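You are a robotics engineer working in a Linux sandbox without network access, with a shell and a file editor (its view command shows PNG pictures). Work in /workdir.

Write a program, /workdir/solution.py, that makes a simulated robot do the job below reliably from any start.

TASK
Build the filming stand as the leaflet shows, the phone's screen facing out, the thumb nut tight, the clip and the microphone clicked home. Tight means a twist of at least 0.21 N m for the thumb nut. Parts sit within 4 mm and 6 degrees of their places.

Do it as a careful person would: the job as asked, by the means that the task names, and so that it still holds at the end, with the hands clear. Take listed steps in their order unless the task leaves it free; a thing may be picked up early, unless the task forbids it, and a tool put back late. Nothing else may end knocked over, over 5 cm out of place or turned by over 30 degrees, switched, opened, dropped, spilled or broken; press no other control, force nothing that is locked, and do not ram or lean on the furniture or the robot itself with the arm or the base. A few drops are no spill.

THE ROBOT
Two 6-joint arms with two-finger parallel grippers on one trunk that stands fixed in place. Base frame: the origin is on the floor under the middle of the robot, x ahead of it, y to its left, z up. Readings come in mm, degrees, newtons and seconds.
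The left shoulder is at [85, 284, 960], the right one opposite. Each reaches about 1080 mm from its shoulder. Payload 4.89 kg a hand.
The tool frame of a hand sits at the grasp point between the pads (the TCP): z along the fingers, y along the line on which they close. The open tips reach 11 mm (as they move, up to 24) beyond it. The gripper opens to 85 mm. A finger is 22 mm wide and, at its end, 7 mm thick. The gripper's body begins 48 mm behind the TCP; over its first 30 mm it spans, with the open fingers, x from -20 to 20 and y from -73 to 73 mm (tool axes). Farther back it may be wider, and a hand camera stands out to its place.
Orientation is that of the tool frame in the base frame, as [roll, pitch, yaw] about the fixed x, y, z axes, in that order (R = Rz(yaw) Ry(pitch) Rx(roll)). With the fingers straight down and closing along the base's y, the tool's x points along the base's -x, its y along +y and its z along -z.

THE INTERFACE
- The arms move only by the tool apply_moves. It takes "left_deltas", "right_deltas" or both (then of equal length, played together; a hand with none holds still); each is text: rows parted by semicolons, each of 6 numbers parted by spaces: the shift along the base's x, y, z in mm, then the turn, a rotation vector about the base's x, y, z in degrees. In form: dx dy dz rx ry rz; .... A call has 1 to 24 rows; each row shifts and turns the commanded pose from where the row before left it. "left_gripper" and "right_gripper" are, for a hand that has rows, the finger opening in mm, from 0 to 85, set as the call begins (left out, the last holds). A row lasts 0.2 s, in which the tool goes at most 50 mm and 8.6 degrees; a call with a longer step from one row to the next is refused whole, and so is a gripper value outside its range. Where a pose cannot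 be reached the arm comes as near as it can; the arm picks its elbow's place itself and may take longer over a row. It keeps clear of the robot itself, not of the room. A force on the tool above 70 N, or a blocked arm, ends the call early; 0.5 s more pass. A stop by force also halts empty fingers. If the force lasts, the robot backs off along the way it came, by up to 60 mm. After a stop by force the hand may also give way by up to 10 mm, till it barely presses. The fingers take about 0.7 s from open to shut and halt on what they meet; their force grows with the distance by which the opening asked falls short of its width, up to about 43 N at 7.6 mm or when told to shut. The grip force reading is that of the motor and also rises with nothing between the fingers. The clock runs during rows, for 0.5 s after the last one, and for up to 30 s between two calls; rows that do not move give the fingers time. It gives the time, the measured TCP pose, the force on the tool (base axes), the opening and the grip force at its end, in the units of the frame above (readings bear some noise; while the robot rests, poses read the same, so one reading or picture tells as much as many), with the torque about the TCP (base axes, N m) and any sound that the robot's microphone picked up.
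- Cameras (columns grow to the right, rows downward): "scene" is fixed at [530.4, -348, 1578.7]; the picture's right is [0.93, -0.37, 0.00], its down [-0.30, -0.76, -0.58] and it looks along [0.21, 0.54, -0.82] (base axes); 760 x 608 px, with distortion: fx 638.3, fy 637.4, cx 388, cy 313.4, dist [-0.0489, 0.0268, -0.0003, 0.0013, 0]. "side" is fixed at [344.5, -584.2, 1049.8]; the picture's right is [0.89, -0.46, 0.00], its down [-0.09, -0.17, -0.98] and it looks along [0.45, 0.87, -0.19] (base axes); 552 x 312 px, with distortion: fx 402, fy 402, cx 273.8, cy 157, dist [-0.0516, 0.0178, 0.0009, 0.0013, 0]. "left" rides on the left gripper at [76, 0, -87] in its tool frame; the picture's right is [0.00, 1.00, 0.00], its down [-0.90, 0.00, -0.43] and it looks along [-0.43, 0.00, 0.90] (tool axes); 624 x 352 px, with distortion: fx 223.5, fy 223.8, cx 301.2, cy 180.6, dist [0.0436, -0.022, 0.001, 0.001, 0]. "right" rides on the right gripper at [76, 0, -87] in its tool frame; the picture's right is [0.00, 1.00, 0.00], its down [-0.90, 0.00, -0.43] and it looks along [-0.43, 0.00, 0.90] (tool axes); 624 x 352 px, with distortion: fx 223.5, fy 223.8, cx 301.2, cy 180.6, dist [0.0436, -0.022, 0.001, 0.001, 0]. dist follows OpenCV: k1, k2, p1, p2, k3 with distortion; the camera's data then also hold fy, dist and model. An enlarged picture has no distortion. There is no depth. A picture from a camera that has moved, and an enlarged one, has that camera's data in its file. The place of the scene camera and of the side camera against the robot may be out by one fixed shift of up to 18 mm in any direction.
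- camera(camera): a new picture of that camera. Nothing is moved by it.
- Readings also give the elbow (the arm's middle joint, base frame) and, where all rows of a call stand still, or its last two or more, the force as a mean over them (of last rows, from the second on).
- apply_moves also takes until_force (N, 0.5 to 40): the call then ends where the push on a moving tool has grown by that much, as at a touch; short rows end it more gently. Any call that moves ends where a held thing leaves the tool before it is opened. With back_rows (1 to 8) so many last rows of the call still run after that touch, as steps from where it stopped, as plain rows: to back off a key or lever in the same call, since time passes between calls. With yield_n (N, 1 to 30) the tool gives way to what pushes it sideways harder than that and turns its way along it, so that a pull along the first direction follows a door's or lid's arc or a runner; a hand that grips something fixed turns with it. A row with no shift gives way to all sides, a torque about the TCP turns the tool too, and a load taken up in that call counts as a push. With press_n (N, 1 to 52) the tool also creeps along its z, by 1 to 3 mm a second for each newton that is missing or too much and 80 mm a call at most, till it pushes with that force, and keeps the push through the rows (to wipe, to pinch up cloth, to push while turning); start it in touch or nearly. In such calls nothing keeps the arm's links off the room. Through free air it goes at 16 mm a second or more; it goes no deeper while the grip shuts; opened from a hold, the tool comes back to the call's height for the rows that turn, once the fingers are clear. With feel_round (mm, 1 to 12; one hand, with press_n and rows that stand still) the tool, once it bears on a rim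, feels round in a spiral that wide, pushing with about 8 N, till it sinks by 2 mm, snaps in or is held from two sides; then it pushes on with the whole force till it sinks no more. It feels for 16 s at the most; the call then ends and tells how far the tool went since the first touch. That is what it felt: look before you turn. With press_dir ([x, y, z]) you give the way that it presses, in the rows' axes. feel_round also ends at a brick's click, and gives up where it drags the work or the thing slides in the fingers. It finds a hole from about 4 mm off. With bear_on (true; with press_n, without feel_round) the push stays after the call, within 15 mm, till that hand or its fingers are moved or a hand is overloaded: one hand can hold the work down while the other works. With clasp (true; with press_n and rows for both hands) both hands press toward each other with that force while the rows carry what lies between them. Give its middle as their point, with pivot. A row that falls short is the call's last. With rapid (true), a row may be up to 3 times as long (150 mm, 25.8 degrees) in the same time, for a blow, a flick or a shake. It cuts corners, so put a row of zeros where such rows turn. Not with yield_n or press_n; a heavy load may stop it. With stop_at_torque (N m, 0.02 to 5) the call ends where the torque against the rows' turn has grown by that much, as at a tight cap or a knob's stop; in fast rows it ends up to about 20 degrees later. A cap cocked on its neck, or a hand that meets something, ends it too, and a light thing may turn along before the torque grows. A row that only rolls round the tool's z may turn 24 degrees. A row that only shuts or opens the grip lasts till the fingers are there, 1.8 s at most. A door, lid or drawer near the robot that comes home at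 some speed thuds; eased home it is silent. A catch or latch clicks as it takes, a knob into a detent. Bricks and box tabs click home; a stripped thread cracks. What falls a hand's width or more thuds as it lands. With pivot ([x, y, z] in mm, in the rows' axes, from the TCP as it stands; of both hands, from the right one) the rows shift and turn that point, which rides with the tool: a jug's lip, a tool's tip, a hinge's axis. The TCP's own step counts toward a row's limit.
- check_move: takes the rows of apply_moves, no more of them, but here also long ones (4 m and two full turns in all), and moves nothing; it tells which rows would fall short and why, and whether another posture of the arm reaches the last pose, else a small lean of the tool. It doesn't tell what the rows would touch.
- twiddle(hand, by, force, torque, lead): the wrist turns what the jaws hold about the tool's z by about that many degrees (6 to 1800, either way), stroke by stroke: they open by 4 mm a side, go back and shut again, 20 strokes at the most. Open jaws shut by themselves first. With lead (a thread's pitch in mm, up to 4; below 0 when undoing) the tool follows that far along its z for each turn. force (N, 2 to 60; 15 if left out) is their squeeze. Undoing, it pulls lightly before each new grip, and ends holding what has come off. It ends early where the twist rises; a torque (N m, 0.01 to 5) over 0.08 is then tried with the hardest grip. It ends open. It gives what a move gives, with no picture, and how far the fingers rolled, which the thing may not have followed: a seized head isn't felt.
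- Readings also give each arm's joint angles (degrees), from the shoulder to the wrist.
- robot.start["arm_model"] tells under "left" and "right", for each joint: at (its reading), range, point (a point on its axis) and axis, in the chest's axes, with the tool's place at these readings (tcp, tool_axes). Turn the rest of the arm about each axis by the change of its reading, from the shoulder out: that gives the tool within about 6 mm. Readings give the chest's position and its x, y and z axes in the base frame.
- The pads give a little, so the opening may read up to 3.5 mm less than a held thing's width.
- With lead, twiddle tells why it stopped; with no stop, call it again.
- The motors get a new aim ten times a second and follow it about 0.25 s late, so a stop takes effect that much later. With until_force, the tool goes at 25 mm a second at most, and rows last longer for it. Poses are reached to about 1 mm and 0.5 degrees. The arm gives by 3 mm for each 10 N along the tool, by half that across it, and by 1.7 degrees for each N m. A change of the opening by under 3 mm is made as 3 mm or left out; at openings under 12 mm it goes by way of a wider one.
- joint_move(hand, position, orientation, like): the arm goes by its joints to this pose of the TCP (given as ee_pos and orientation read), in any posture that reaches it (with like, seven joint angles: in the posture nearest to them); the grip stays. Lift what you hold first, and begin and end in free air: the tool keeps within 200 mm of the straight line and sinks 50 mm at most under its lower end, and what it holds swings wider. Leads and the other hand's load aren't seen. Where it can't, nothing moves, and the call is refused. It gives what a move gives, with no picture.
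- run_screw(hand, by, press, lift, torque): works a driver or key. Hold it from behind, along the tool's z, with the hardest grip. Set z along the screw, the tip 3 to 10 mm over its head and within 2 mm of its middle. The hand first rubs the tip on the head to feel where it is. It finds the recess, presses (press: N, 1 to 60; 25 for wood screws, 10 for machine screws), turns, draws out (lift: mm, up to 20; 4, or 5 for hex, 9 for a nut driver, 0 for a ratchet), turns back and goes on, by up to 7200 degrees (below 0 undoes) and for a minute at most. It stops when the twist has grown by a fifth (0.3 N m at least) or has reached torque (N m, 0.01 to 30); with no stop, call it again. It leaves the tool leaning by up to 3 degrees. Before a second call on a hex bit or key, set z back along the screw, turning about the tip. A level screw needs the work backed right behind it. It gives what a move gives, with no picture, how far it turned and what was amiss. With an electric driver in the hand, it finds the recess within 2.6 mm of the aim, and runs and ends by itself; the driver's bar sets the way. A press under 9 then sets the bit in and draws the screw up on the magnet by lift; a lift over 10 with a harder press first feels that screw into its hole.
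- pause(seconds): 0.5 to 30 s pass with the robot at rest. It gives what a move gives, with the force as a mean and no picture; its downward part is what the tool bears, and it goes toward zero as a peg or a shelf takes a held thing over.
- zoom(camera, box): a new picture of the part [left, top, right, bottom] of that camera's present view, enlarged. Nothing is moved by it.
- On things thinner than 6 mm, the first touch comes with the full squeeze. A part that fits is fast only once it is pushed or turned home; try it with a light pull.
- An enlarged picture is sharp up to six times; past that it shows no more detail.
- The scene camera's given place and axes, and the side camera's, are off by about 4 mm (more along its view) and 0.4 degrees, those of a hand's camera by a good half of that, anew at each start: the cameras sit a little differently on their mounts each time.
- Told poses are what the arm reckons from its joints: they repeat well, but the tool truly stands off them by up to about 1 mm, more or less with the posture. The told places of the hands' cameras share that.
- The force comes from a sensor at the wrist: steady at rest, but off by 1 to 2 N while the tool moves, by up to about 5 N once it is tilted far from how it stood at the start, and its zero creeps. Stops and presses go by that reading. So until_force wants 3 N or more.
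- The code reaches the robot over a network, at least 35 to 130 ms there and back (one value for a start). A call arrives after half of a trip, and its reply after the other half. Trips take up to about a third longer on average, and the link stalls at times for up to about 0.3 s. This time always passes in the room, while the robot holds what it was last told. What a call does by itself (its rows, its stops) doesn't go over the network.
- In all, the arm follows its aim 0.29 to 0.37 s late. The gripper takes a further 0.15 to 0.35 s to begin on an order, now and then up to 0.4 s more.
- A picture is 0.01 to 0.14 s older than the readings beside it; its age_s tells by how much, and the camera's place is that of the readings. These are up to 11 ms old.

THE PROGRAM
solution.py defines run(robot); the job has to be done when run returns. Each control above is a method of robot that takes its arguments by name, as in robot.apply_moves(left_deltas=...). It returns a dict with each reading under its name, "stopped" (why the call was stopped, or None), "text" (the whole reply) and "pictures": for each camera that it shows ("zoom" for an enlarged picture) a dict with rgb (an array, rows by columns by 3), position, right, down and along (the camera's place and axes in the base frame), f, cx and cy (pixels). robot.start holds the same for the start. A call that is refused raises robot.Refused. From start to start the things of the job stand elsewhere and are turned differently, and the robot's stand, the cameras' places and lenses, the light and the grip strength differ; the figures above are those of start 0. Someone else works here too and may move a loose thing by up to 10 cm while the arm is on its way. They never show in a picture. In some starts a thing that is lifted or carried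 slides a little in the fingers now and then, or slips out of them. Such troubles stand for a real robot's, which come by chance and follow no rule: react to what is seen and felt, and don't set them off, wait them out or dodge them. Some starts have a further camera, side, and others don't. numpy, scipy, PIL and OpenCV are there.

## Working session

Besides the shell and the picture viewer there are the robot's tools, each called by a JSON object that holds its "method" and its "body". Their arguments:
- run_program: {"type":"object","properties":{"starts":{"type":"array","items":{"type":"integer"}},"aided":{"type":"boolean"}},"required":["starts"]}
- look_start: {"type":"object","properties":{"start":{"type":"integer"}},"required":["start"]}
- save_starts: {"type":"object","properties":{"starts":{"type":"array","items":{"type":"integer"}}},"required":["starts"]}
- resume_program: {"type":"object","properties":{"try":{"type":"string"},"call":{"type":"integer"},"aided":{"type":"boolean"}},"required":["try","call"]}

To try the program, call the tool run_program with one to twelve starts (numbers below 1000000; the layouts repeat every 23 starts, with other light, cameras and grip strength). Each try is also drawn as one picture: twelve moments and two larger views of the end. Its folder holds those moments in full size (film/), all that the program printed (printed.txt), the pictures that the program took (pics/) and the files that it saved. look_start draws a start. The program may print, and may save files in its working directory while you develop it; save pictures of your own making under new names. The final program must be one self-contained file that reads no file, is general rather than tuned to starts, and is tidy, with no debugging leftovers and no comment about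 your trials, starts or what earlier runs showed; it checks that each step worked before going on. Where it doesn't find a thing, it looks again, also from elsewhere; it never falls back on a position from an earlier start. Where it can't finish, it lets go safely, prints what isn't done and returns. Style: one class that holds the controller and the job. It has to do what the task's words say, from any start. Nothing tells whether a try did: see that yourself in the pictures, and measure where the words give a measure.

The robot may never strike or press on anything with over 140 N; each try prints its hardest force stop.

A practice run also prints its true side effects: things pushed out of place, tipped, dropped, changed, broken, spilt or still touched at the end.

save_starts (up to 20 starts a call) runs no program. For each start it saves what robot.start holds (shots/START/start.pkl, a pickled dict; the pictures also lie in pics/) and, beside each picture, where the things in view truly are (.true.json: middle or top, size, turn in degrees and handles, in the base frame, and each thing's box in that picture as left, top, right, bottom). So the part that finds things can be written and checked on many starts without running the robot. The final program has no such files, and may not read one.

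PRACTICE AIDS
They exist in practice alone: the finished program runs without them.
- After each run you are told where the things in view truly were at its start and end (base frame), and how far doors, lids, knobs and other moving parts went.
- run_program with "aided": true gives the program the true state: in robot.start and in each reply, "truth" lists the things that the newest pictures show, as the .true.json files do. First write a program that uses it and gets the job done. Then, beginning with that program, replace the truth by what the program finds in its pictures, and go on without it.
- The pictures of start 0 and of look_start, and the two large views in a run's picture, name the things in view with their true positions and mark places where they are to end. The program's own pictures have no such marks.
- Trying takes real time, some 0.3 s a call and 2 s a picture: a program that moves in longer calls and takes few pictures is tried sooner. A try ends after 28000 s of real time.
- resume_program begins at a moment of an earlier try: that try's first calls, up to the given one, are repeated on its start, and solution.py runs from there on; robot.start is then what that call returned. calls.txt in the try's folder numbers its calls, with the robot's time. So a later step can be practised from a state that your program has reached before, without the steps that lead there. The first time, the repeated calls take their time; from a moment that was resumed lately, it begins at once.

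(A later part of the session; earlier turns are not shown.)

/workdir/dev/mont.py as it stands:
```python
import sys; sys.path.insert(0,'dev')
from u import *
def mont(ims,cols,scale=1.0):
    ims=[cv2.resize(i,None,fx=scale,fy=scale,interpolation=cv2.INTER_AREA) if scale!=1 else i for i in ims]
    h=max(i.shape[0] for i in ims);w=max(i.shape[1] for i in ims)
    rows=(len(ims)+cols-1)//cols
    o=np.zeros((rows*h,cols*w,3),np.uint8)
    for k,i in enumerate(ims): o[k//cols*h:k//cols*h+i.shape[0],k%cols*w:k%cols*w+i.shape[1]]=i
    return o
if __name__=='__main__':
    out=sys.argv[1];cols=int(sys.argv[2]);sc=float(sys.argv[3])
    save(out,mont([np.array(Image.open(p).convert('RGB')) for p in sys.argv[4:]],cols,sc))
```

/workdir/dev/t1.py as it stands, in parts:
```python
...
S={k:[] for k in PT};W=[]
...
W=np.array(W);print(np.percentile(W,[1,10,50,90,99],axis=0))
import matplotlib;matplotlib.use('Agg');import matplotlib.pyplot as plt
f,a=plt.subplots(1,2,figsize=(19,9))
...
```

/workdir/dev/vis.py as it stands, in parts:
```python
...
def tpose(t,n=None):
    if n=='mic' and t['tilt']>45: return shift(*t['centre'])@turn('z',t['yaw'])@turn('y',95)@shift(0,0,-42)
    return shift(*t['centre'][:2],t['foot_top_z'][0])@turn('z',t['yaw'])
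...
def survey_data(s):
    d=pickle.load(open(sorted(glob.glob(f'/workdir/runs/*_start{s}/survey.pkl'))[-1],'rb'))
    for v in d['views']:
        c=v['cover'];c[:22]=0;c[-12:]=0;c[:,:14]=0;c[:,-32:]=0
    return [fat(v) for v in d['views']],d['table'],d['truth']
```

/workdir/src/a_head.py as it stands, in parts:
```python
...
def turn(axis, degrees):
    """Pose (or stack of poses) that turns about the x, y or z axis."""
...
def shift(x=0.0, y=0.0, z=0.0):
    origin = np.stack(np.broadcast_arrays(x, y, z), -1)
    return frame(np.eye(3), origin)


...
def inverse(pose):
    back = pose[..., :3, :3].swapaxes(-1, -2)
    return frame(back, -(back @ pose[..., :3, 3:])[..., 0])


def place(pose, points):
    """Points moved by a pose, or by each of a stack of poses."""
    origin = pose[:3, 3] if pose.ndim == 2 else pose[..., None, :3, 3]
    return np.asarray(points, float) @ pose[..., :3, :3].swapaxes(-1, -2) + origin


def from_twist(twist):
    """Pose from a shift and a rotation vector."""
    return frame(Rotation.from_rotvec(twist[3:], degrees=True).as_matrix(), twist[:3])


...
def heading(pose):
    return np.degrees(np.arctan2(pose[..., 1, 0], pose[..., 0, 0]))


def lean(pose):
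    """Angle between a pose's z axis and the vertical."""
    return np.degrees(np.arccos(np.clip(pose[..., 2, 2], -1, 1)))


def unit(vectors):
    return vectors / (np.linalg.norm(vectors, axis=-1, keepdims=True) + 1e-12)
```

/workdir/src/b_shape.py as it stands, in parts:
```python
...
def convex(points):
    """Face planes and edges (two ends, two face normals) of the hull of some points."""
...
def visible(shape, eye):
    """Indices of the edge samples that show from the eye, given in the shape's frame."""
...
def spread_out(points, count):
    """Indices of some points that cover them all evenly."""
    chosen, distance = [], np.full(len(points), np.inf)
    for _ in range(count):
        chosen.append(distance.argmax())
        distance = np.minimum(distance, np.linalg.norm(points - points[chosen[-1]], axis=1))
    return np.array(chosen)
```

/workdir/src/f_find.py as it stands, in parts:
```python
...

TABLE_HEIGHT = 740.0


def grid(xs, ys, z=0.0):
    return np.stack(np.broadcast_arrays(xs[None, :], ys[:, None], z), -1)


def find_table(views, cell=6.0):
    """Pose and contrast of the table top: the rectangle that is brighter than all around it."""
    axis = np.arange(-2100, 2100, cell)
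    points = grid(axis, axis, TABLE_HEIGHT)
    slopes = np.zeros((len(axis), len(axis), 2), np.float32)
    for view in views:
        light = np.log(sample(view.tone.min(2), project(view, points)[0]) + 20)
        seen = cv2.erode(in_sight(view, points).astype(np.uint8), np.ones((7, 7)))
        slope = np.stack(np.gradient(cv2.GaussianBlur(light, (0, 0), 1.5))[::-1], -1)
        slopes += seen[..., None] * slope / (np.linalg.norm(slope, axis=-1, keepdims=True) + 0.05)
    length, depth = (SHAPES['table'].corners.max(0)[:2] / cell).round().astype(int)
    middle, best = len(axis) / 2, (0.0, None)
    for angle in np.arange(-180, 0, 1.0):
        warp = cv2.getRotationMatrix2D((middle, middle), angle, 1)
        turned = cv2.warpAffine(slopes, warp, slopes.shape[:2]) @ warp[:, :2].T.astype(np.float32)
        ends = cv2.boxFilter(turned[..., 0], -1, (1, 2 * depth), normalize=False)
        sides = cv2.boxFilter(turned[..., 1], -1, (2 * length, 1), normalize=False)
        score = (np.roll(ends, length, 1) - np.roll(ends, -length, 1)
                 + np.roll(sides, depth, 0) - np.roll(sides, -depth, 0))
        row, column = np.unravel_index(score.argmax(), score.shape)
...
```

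View /workdir/dev/v.png

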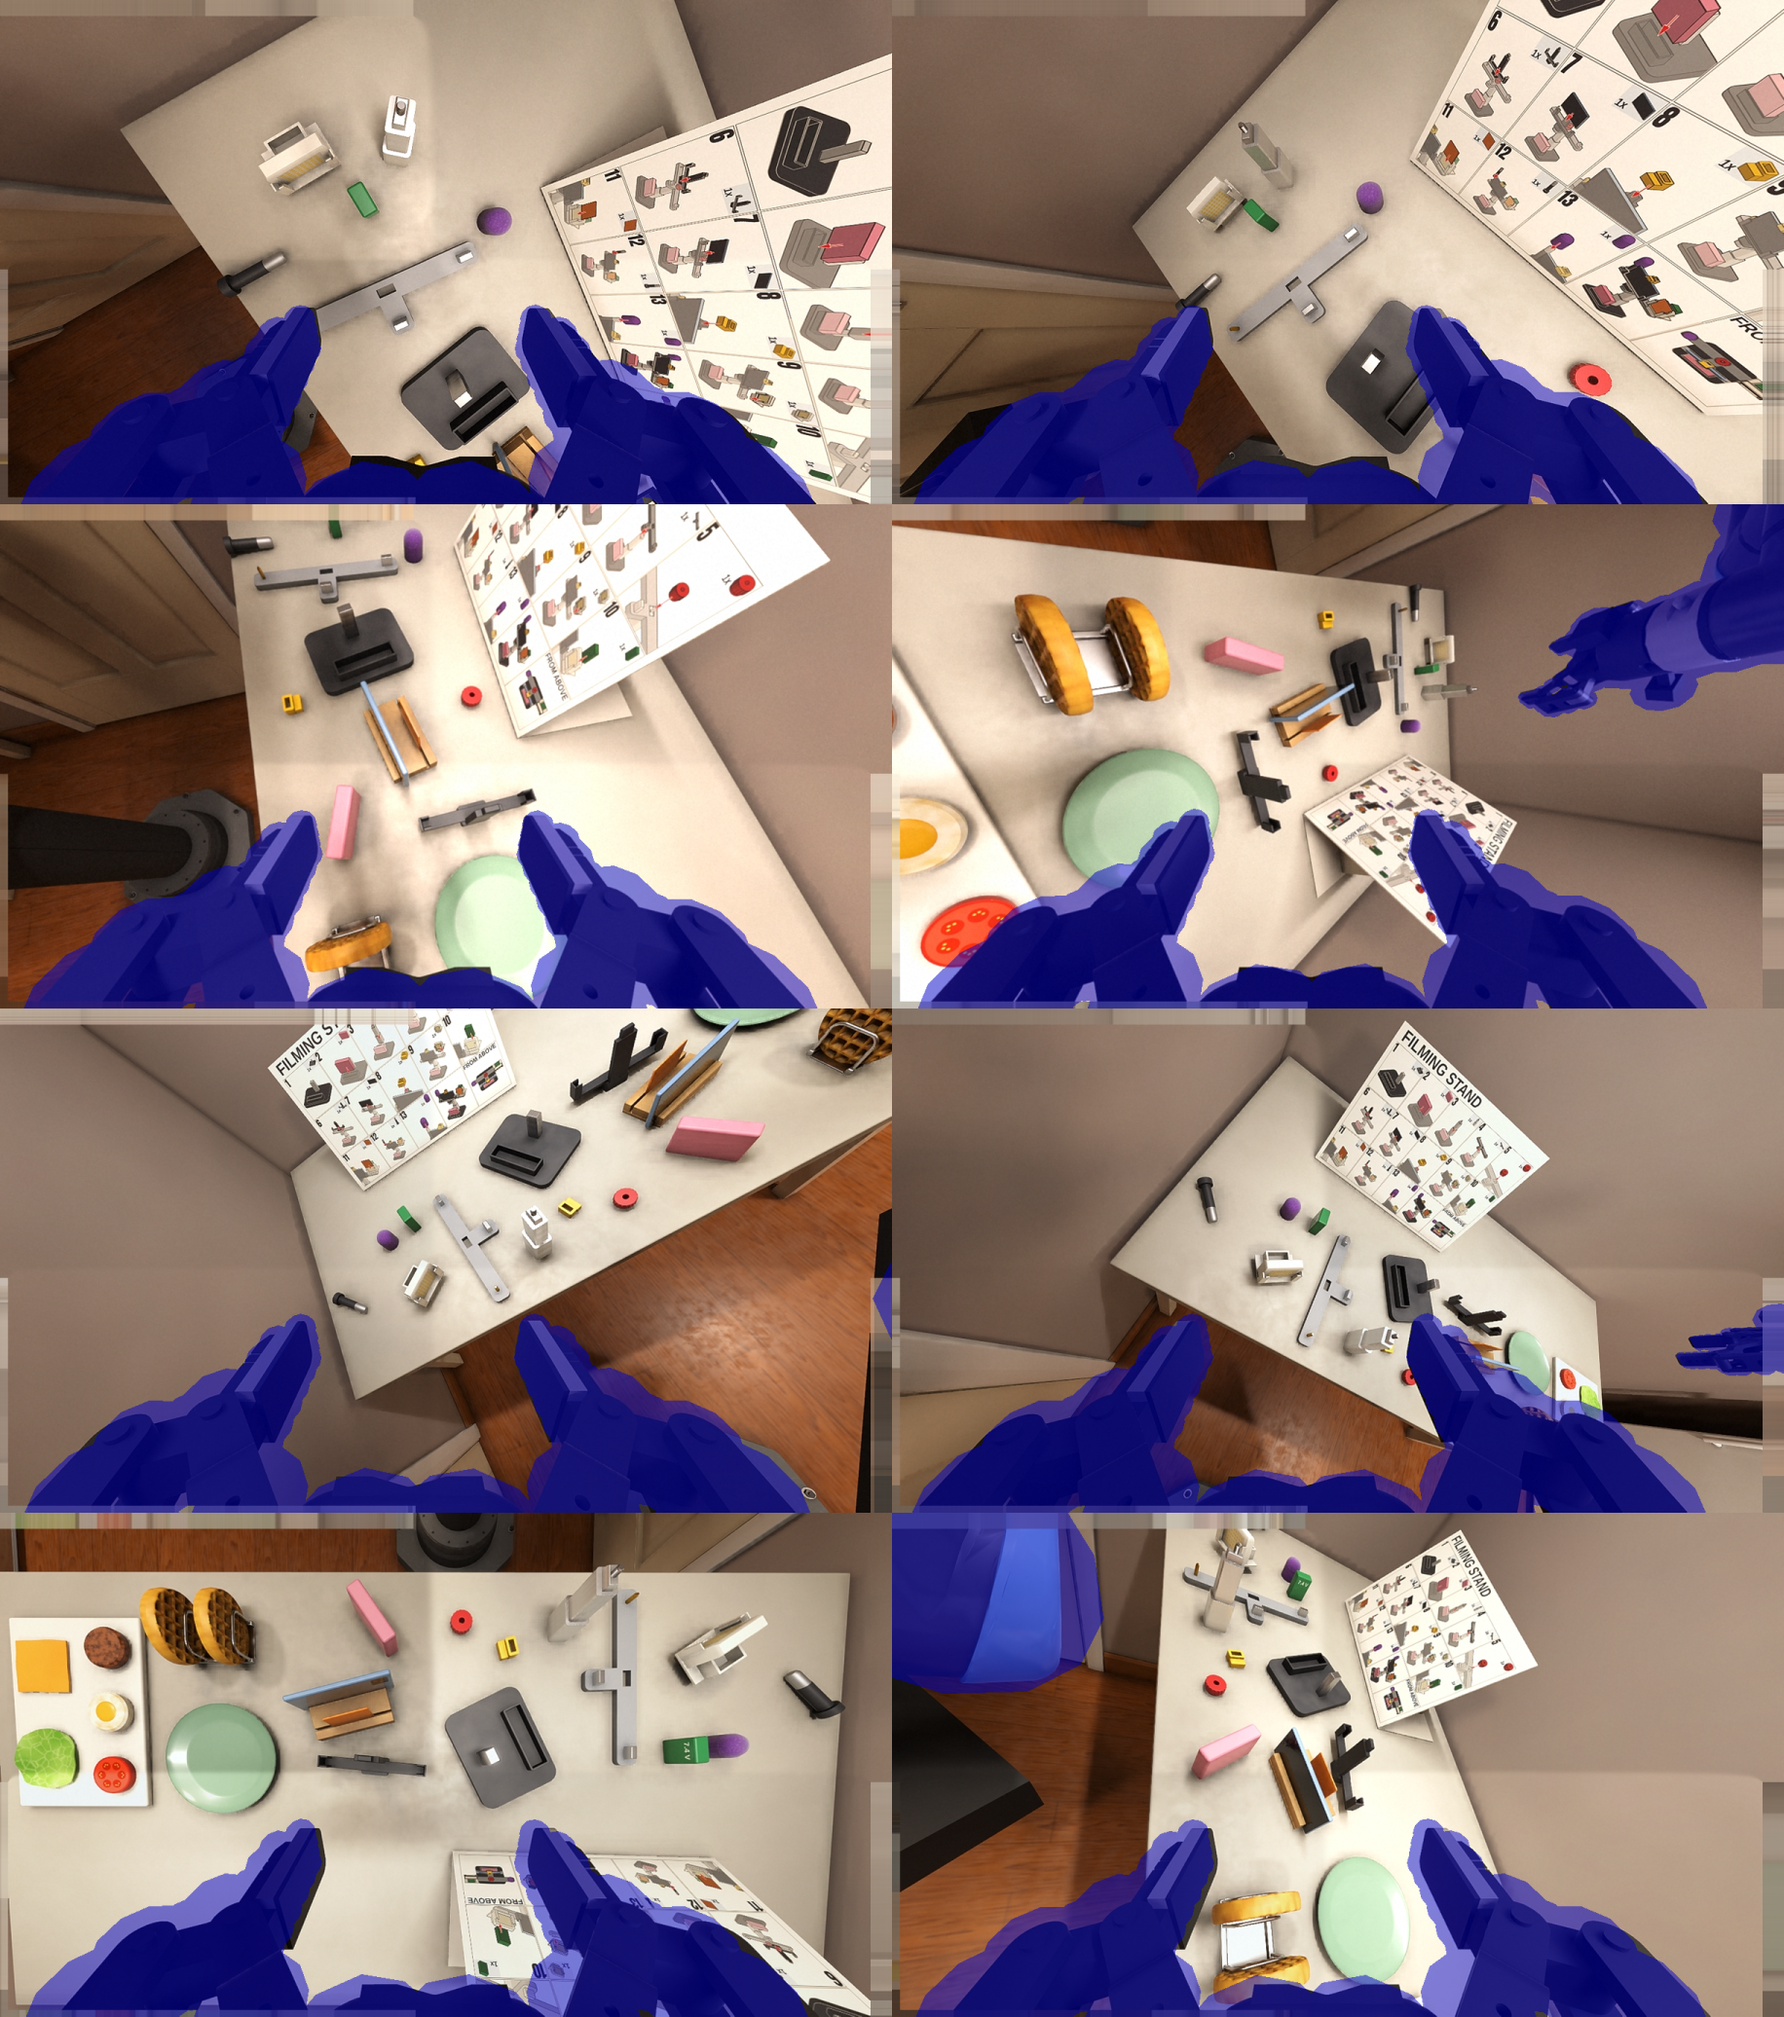

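```bash
cd /workdir/dev; python3 - <<'EOF'
s=open('t1.py').read();s=s[:s.index('import matplotlib')]
s+='''
for k,c in S.items():
    c=np.array(c)+.08;m=c.mean(1);x=(c[:,0]-c[:,1])/m;y=((c[:,0]+c[:,1])/2-c[:,2])/m
    q=[3,15,50,85,97];h=(np.degrees(np.arctan2(y,x))+140)%360-140
    print('%-8s'%k,len(c),'hue',np.percentile(h,q).round(),'sat',np.percentile(np.hypot(x,y),q),'val',np.percentile(m-.08,q))
'''
open('t1.py','w').write(s)
EOF
python3 t1.py
```

```text
[[152.7  140.18 118.68]
 [157.84 146.75 127.7 ]
 [179.   168.68 149.49]
 [216.94 204.23 177.98]
 [235.51 213.7  191.29]]
bank     58 hue [-30.  -4.  15.  20.  21.] sat [0.18 0.29 0.49 0.57 0.61] val [0.39 0.48 0.69 1.11 1.33]
nut      123 hue [18. 25. 26. 27. 29.] sat [0.38 0.88 1.33 1.5  1.59] val [0.24 0.37 0.57 0.71 1.02]
clip     75 hue [63. 70. 75. 83. 99.] sat [0.26 0.54 0.94 1.06 1.14] val [0.24 0.48 0.8  0.98 1.13]
foam     64 hue [-59. -57. -54. -51. -46.] sat [0.47 0.59 0.63 0.65 0.67] val [0.31 0.34 0.46 0.57 0.68]
battery  68 hue [150. 158. 162. 165. 173.] sat [0.27 0.37 0.52 0.64 0.72] val [0.19 0.24 0.28 0.39 0.7 ]
filter   57 hue [45. 47. 50. 53. 60.] sat [0.53 0.81 1.01 1.14 1.19] val [0.2  0.23 0.38 0.66 0.82]
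rest     97 hue [51. 55. 58. 61. 63.] sat [0.19 0.31 0.41 0.53 0.64] val [0.34 0.49 0.71 0.89 1.01]
base     136 hue [-110. -105.  -99.  -86.  -70.] sat [0.04 0.07 0.09 0.12 0.13] val [0.31 0.38 0.45 0.56 0.72]
cradle   114 hue [-110. -102.    9.   47.   95.] sat [0.01 0.03 0.06 0.11 0.14] val [0.12 0.16 0.22 0.41 0.51]
mic      77 hue [-109. -105.  -90.  -38.   63.] sat [0.01 0.04 0.07 0.1  0.11] val [0.15 0.21 0.3  0.42 0.66]
bar      158 hue [-115. -113. -109. -104.  -61.] sat [0.02 0.09 0.11 0.13 0.14] val [0.39 0.79 0.96 1.06 1.18]
pole     134 hue [-120. -107.   25.   58.  104.] sat [0.01 0.01 0.03 0.09 0.17] val [0.54 0.67 0.81 0.97 1.24]
light    141 hue [-127. -114.   43.   67.   90.] sat [0.01 0.02 0.05 0.11 0.35] val [0.38 0.6  0.91 1.3  1.48]
phone    54 hue [-119. -118. -116. -112.   49.] sat [0.08 0.2  0.36 0.42 0.45] val [0.25 0.51 0.98 1.11 1.16]
```

```bash
cd /workdir; python3 - <<'EOF'
p='/workdir/src/f_find.py';s=open(p).read()
s=s.replace('''TABLE_HEIGHT = 740.0
''','''TABLE_HEIGHT = 740.0
# Ranges of hue, saturation and brightness, the table's colour counting as white.
PALE, DARK = ((-140, 220), (0, 0.25), (0.45, 9)), ((-140, 220), (0, 0.25), (0, 0.72))
COLOURS = {
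    'base': DARK, 'cradle': DARK, 'mic': DARK, 'pole': PALE, 'light': PALE, 'leaflet': PALE,
    'bar': ((-140, -50), (0.04, 0.25), (0.3, 9)), 'bank': ((-35, 26), (0.15, 0.8), (0.3, 9)),
    'nut': ((12, 36), (0.6, 9), (0, 9)), 'clip': ((61, 105), (0.4, 9), (0, 9)),
    'foam': ((-75, -35), (0.3, 9), (0, 9)), 'battery': ((135, 190), (0.25, 9), (0, 0.85)),
    'filter': ((38, 62), (0.55, 9), (0, 9)), 'rest': ((42, 72), (0.15, 0.85), (0, 9)),
    'phone': ((-140, 220), (0, 0.6), (0, 9))}
# Points inside each thing at which its colour is looked for; the first one leads the search.
CORES = {
    'base': [(0, 0, 9), (60, 40, 9), (-60, 40, 9), (60, -40, 9), (-60, -40, 9)],
    'bank': [(0, 0, 30), (32, 0, 30), (-32, 0, 30)], 'pole': [(0, 0, 60), (0, 0, 20), (0, 0, 105)],
    'bar': [(0, 0, 6), (50, 25, 6), (-50, 25, 6), (95, 25, 6), (-95, 25, 6)],
    'nut': [(0, 0, 9), (10, 0, 12), (-10, 0, 12), (0, 10, 12), (0, -10, 12)],
    'cradle': [(0, 0, 15), (0, 9.5, 55), (0, 9.5, 90), (50, 0, 20), (-50, 0, 20)],
    'phone': [(0, 0, 35)], 'clip': [(0, -3, 7), (8, -8, 7), (-8, -8, 7)],
    'light': [(0, 0, 20), (0, -8, 62)], 'battery': [(0, 0, 25), (0, 0, 12), (0, 0, 45)],
    'filter': [(0, 0, 40), (22, 0, 50), (-22, 0, 50)], 'mic': [(0, 0, 35), (0, 0, 7), (0, 0, 50)],
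    'foam': [(0, 0, 22), (0, 0, 36)], 'leaflet': [(100, 0, 280), (190, 0, 280)],
    'rest': [(0, 0, 14), (45, 29, 14), (-45, 29, 14), (45, -30, 14), (-45, -30, 14)]}
# The turn about z after which a thing looks the same; 0 for round things.
PERIODS = {name: 360 for name in CORES} | {'nut': 0, 'mic': 0, 'foam': 0} | dict.fromkeys(
    ('bank', 'pole', 'battery', 'filter'), 180)
''')
s+='''

def table_white(view, table):
    """The colour of the table top in a view."""
    points = place(table, grid(np.arange(-650, 650, 20), np.arange(-340, 340, 20))).reshape(-1, 3)
    points = points[in_sight(view, points)]
    return np.median(sample(view.tone, project(view, points)[0]), axis=0) if len(points) > 200 else None


def colour_at(view, pixels):
    """Hue, saturation and brightness against the table's colour."""
    red, green, blue = np.moveaxis(sample(view.tone, pixels) / view.white + 0.08, -1, 0)
    mean, x, y = (red + green + blue) / 3, red - green, (red + green) / 2 - blue
    return np.stack([(np.degrees(np.arctan2(y, x)) + 140) % 360 - 140, np.hypot(x, y) / mean, mean - 0.08], -1)


def has_colour(name, view, pixels):
    colour, (low, high) = colour_at(view, pixels), np.transpose(COLOURS[name])
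    return ((colour >= low) & (colour <= high)).all(-1)


def edge_map(view, scale, tolerance):
    """Strength of the edges of eight directions near each pixel, and the map's pixels per picture pixel.

    scale: the picture's pixels per millimetre; tolerance: how near (mm) an edge has to be.
    """
    shrink = min(1.0, 0.7 ** np.round(np.log(scale * tolerance / 2.5) / -np.log(0.7)))
    size = 2 * int(np.clip(round(scale * shrink * tolerance), 1, 4)) + 1
    if (shrink, size) not in view.maps:
        tone = cv2.resize(view.tone, None, fx=shrink, fy=shrink, interpolation=cv2.INTER_AREA)
        dx, dy = (cv2.Sobel(tone, cv2.CV_32F, i, 1 - i) / 8 for i in (1, 0))
        contrast = np.sqrt((dx * dx + dy * dy).mean(2)) / (tone.mean(2) + 25)
        angle = np.arctan2(2 * (dx * dy).sum(2), (dx * dx - dy * dy).sum(2))
        floor = 0.012 + 2 * np.median(contrast)
        strength = contrast ** 2 / (contrast ** 2 + floor ** 2)
        strength *= (contrast / (cv2.dilate(contrast, np.ones((3, 3))) + 1e-9)) ** 2
        disc = cv2.getStructuringElement(cv2.MORPH_ELLIPSE, (size, size))
        layers = np.stack([cv2.dilate(strength * np.cos(angle - np.float32(i * np.pi / 4)).clip(0) ** 2, disc)
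                           for i in range(8)], -1)
        view.maps[shrink, size] = (255 * (layers - 0.35 * np.roll(layers, 4, -1)).clip(0)).astype(np.uint8)
    return view.maps[shrink, size], shrink


def edge_templates(shape, eyes, count=48):
    """For each eye (in the shape's frame): rows of (point, tangent) spread over the edges in sight."""
    rays = unit(eyes - shape.middle)
    keys = (np.round(np.degrees(np.arccos(rays[:, 2])) / 15) * 100
            + np.round(np.degrees(np.arctan2(rays[:, 1], rays[:, 0])) / 15) % 24).astype(int)
    keys, index = np.unique(keys, return_inverse=True)
    for key in set(keys) - set(shape.templates):
        ray = (turn('z', 15 * (key % 100) + 0.5) @ turn('y', 15 * (key // 100) + 0.5))[:3, 2]
        rows = visible(shape, shape.middle + 500 * ray)
        length = np.cumsum(shape.weight[rows] * np.linalg.norm(np.cross(shape.tangent[rows], ray), axis=1))
        rows = rows[np.searchsorted(length, (np.arange(count) + 0.5) / count * length[-1])]
        shape.templates[key] = np.c_[shape.point[rows], shape.tangent[rows]].astype(np.float32)
    return np.array([shape.templates[key] for key in keys])[index]


def open_depth(view, name):
    """Per pixel, the depth up to which neither the robot nor another known thing is in the way."""
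    depths = view.cover.copy()
    for other, pose in without(view.things, name).items():
        for solid, _ in SHAPES[other].bodies:
            pixels, depth = project(view, place(pose, solid.corners))
            if depth.min() > 20:
                mask = cv2.fillConvexPoly(np.zeros(depths.shape, np.uint8), contour(pixels), 1) > 0
                depths[mask] = np.minimum(depths[mask], max(depth.min() - 15, 0.6 * depth.max()))
    depths[[0, -1]] = depths[:, [0, -1]] = 0
    return depths


def view_evidence(name, poses, view, depths, tolerance):
    """For each pose: how well a view bears it out (0 to 1), and how much that view counts."""
    in_camera = (inverse(view.camera) @ poses).astype(np.float32)
    rows = edge_templates(SHAPES[name], inverse(in_camera)[:, :3, 3])
    back = in_camera[:, :3, :3].swapaxes(1, 2)
    points, tangents = rows[..., :3] @ back + in_camera[:, None, :3, 3], rows[..., 3:] @ back
    depth = np.maximum(points[..., 2], 1)
    flat = points[..., :2] / depth[..., None]
    along = tangents[..., :2] - flat * tangents[..., 2:]
    direction = (np.arctan2(along[..., 1], along[..., 0]) * (8 / np.pi) + 12.5).astype(int) % 8
    pixels = (view.centre + view.f * flat).astype(np.float32)
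    seen = depth < sample(depths, pixels)
    if not seen.any():
        return np.zeros(len(poses)), np.zeros(len(poses))
    scale = view.f / np.median(depth[seen][::7])
    layers, shrink = edge_map(view, scale, tolerance)
    column, row = (((pixels[..., i] + 0.5) * shrink).clip(0, layers.shape[1 - i] - 1).astype(int) for i in (0, 1))
    edges = (layers[row, column, direction] * seen).sum(1) / (255 * seen.sum(1).clip(1))
    pixels, depth = project(view, place(poses, CORES[name]))
    shown = depth < sample(depths, pixels)
    colour = ((has_colour(name, view, pixels) & shown).sum(1) + 0.25) / (shown.sum(1) + 0.5)
    return edges * (0.3 + 0.7 * np.minimum(1.4 * colour, 1)), seen.mean(1) ** 2 * min(scale, 2.0)


def evidence(name, poses, views, tolerance=1.5, keep=None):
    """How well the views bear out each pose of a thing, and how much of it they show.

    With keep, poses that fall behind are dropped view by view, down to that many.
    """
    total, weight, alive = np.zeros(len(poses)), np.zeros(len(poses)), np.arange(len(poses))
    for view in views:
        depths = open_depth(view, name)
        for part in np.array_split(alive, len(alive) // 20000 + 1):
            score, share = view_evidence(name, poses[part], view, depths, tolerance)
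            total[part] += score * share
            weight[part] += share
        if keep and len(alive) > keep:
            outlook = (total[alive] + 0.15) / (weight[alive] + 0.3)
            alive = alive[outlook >= min(np.quantile(outlook, 0.6), 0.4)]
    scores = np.zeros(len(poses))
    scores[alive] = total[alive] / (weight[alive] + 0.15)
    return scores, weight


def resting_poses(name):
    """The ways in which a part can lie on z = 0; the way it is mounted comes first if it can stand so."""
    shape, period = SHAPES[name], PERIODS[name]
    corners = shape.corners - np.average(shape.boxes[:, :3], axis=0, weights=shape.boxes[:, 3:6].prod(1))
    downs, poses = [], []
    for down in sorted(convex(corners).planes[:, :3], key=lambda normal: normal[2]):
        if period == 0:
            down = np.array([np.hypot(*down[:2]), 0, down[2]])
        axis = unit(np.cross(down, (0, 0, -1)) + (0, 1e-9, 0))
        pose = from_twist(np.r_[0, 0, 0, axis * np.degrees(np.arccos(np.clip(-down[2], -1, 1)))])
        around = np.arange(0, 360, 30)
        tipped = turn('z', around) @ turn('x', 5) @ turn('z', -around) @ pose
        stable = place(tipped, corners)[..., 2].min(1).max() < place(pose, corners)[:, 2].min() + 0.12
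        twins = (down, down * [-1, -1, 1]) if period == 180 else (down,)
        if stable and all(twin @ other < 0.96 for twin in twins for other in downs):
            downs.append(down)
            poses.append(shift(z=-place(pose, shape.corners)[:, 2].min()) @ pose)
    return poses


def table_poses(name, resting, spots, views, cell):
    """Poses of a thing at those spots (x, y) where the views show its colour and some edges."""
    core = place(resting, CORES[name][0])
    points = np.c_[spots, np.full(len(spots), TABLE_HEIGHT + core[2])]
    votes, weight = np.zeros(len(spots)), np.zeros(len(spots))
    for view in views:
        pixels, depth = project(view, points)
        seen = depth < sample(open_depth(view, name), pixels)
        if seen.any():
            scale = view.f / np.median(depth[seen])
            nearby = pixels[:, None] + 4 * scale * np.array([(0, 0), (1, 0), (-1, 0), (0, 1), (0, -1)])
            layers, shrink = edge_map(view, scale, cell)
            busy = cv2.dilate(layers.max(2), np.ones((int(24 * scale * shrink) + 1,) * 2)) > 110
            votes += seen * has_colour(name, view, nearby).any(1) * (0.5 + 0.5 * sample(busy, pixels * shrink))
            weight += seen
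    share = votes / (weight + 0.3)
    best = np.argsort(-share)[:2500]
    best = best[share[best] > 0.55]
    upright = lean(resting) < 1 or lean(resting) > 179
    period = PERIODS[name] if upright else 360
    radius = np.linalg.norm(place(resting, SHAPES[name].corners)[:, :2] - core[:2], axis=1).max()
    yaws = np.arange(0, max(period, 1), min(np.degrees(1.4 * cell / radius), 15))
    return (shift(*points[best].T[:, :, None]) @ turn('z', yaws) @ shift(*-core) @ resting).reshape(-1, 4, 4)


LEVEL = np.array([4, 4, 0.1, 0.05, 0.05, 6])
TIPPED = np.array([4, 4, 1, 3, 3, 6])


def best_pose(name, poses, views, spread, cell, mounts=None):
    """The pose near one of some rough ones that the views bear out best, and its score."""
    if not len(poses):
        return None, 0.0
    shape = SHAPES[name]
    scores = evidence(name, poses, views, 0.8 * cell, keep=1000)[0]
    order = np.argsort(-scores)[:300]
    order = order[scores[order] >= 0.75 * scores.max()]
    marks = place(poses[order], shape.corners[spread_out(shape.corners, 6)])
    found, free = [], np.ones(len(order), bool)
    while free.any() and len(found) < 6:
        i = free.argmax()
        free &= np.linalg.norm(marks - marks[i], axis=-1).max(1) > 2.2 * cell
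        found.append(guess(name, poses[order[i]], spread, views))
        fit(found[-1:], mounts, reach=cell)
    poses = np.array([item.pose for item in found])
    scores = evidence(name, poses, views, 0.5 * cell)[0] + np.array([item.support for item in found])
    return poses[scores.argmax()], scores.max() / 2
'''
open(p,'w').write(s)
p='/workdir/src/d_fit.py';s=open(p).read()
s=s.replace("things=things, maps={})","things=things, maps={}, white=None)")
open(p,'w').write(s)
EOF
cd dev; cat > t1.py <<'EOF'
from vis import *
for n in CORES:
    if n!='leaflet': print(n,[p[2,:3].round(2).tolist() for p in resting_poses(n)])
def err(n,P,t):
    Q=tpose(t,n);d=place(P,SHAPES[n].middle)-t['centre'];per=PERIODS[n]
    a=0 if per==0 else (heading(P)-heading(Q)+per/2)%per-per/2
    if n=='mic': a=np.degrees(np.arccos(np.clip(P[:3,2]@Q[:3,2],-1,1)))
    return np.r_[d,a].round(1)
if __name__=='__main__':
  for s in map(int,sys.argv[1:]):
    V,T,th=survey_data(s);things={}
    for v in V: v.things=things;v.white=table_white(v,T)
    H=[v for v in V[1:] if v.white is not None][::-1]
    spots=place(T,grid(np.arange(-670,670,5),np.arange(-355,355,5))).reshape(-1,3)[:,:2]
    for n in ['base','bar','rest','cradle','bank','battery','foam','nut','clip','mic','light','pole']:
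        t=time.time();R=resting_poses(n)[1 if n=='mic' else 0] if n!='base' else np.eye(4)
        P=table_poses(n,R,spots,H,5);t1=time.time();p,sc=best_pose(n,P,H,LEVEL,5,{h:[2,2,2,.2,.2,.2] for h in HANDS})
        print(s,n,len(P),'%.2f'%sc,err(n,p,th[n]) if p is not None else None,'%.1f %.1f'%(t1-t,time.time()-t1),flush=True)
        if p is not None: things[n]=p
EOF
python3 t1.py 4 7
```

```text
base [[0.0, 0.0, 1.0], [1.0, 0.0, 0.0], [0.83, 0.56, 0.0], [-0.0, 1.0, 0.0], [-0.0, -1.0, 0.0], [-0.83, 0.56, 0.0], [-1.0, 0.0, 0.0], [-0.0, -0.91, -0.42], [0.61, 0.0, -0.79], [-0.61, 0.0, -0.79], [-0.0, 0.45, -0.89]]
bank [[0.0, 0.0, 1.0], [1.0, 0.0, 0.0], [-0.0, 1.0, 0.0], [-0.0, 0.0, -1.0]]
pole [[0.0, 0.0, 1.0], [1.0, 0.0, 0.0], [0.83, 0.56, 0.0], [0.83, -0.56, 0.0], [-0.0, 1.0, 0.0], [-0.0, 0.0, -1.0]]
bar [[0.0, 0.0, 1.0], [0.39, 0.92, 0.0], [-0.0, 1.0, 0.0], [-0.0, -1.0, 0.0], [-0.39, 0.92, 0.0], [-0.0, -0.86, -0.51], [-0.02, -0.23, -0.97], [-0.0, 0.12, -0.99]]
nut [[0.0, 0.0, 1.0], [-0.88, 0.0, 0.47], [-1.0, 0.0, 0.0], [-0.0, 0.0, -1.0]]
cradle [[0.0, 0.0, 1.0], [1.0, 0.0, 0.0], [-0.0, -1.0, 0.0], [-1.0, 0.0, 0.0], [-0.0, 0.98, -0.18], [0.65, -0.1, -0.75], [-0.65, -0.1, -0.75]]
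phone [[0.0, 0.0, 1.0], [-0.0, 1.0, 0.0], [-0.0, -1.0, 0.0], [-0.0, 0.0, -1.0]]
clip [[0.0, 0.0, 1.0], [1.0, 0.0, 0.0], [-0.0, 1.0, 0.0], [-0.0, -1.0, 0.0], [-1.0, 0.0, 0.0], [0.9, 0.18, -0.4], [-0.9, 0.18, -0.4], [-0.0, 0.39, -0.92], [-0.0, 0.0, -1.0]]
light [[0.0, 0.0, 1.0], [0.81, 0.0, 0.59], [-0.81, 0.0, 0.59], [-0.0, -1.0, 0.03], [1.0, 0.0, 0.0], [-0.0, 1.0, 0.0], [-1.0, 0.0, 0.0], [-0.0, -0.71, -0.71]]
battery [[0.0, 0.0, 1.0], [0.56, 0.0, 0.83], [1.0, 0.0, 0.0], [-0.0, 1.0, 0.0], [0.56, 0.0, -0.83], [-0.0, 0.0, -1.0]]
filter [[0.0, 0.0, 1.0], [1.0, 0.0, 0.0], [-0.0, 1.0, 0.0], [-0.0, 0.0, -1.0]]
mic [[0.0, 0.0, 1.0], [-1.0, 0.0, -0.08], [-0.0, 0.0, -1.0]]
foam [[0.0, 0.0, 1.0], [-1.0, 0.0, 0.0], [-0.42, 0.0, -0.91], [-0.0, 0.0, -1.0]]
rest [[0.0, 0.0, 1.0], [1.0, 0.0, 0.0], [-0.0, 1.0, 0.0], [-0.0, -1.0, 0.0], [-1.0, 0.0, 0.0], [-0.0, 0.0, -1.0]]
4 base 212500 0.70 [-0.7 -0.1  1.6  0.3] 0.6 4.0
4 bar 307500 0.68 [-0.5  0.2  0.  -0.2] 0.3 3.8
4 rest 90342 0.51 [-1.2  0.4  0.  -0.1] 0.3 1.7
4 cradle 177500 0.59 [-1.  -0.1  0.1 -0.1] 0.3 2.9
4 bank 5208 0.58 [ 0.1 -0.4 -0.   0.5] 0.4 0.5
4 battery 852 0.72 [ 0.8 -0.3 -0.2 -0.5] 0.3 0.4
4 foam 75 0.77 [-0.1  1.2  0.5  0. ] 0.4 0.3
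4 nut 129 0.67 [-0.9 -0.6  0.5  0. ] 0.3 0.5
4 clip 10440 0.53 [-1.  -0.2 -0.2  1.7] 0.4 0.9
4 mic 112500 0.59 [ 0.3  0.8 -0.5  0.6] 0.4 1.9
4 light 107500 0.57 [ 1.3  0.4 -0.4 -0.5] 0.4 1.7
4 pole 30000 0.55 [ 1.1 -0.1  0.  -0.2] 0.5 1.0
7 base 212500 0.72 [ 0.5 -0.5  1.5 -0.4] 0.6 3.5
7 bar 307500 0.60 [ 0.5  0.9 -0.  -0.2] 0.3 2.9
7 rest 126756 0.53 [ 0.2 -0.8  0.   0.3] 0.3 1.6
7 cradle 177500 0.56 [ 0.4 -0.2  0.1 -0.2] 0.3 2.3
7 bank 5124 0.56 [ 0.6  0.  -0.  -0.4] 0.3 0.6
7 battery 732 0.80 [ 1.9 -0.3 -0.2  0.3] 0.4 0.4
7 foam 71 0.78 [1.6 1.  0.5 0. ] 0.4 0.3
7 nut 201 0.63 [0.1 0.9 0.5 0. ] 0.3 0.3
7 clip 12648 0.51 [ 1.3 -2.  -0.2 -0.8] 0.3 0.8
7 mic 112500 0.59 [ 0.5  1.6 -0.5  0.6] 0.4 1.3
7 light 107500 0.53 [ 3.2  1.3 -0.3  0. ] 0.4 1.7
7 pole 30000 0.55 [ 0.5 -0.4 -0.  -0.4] 0.4 1.3
```

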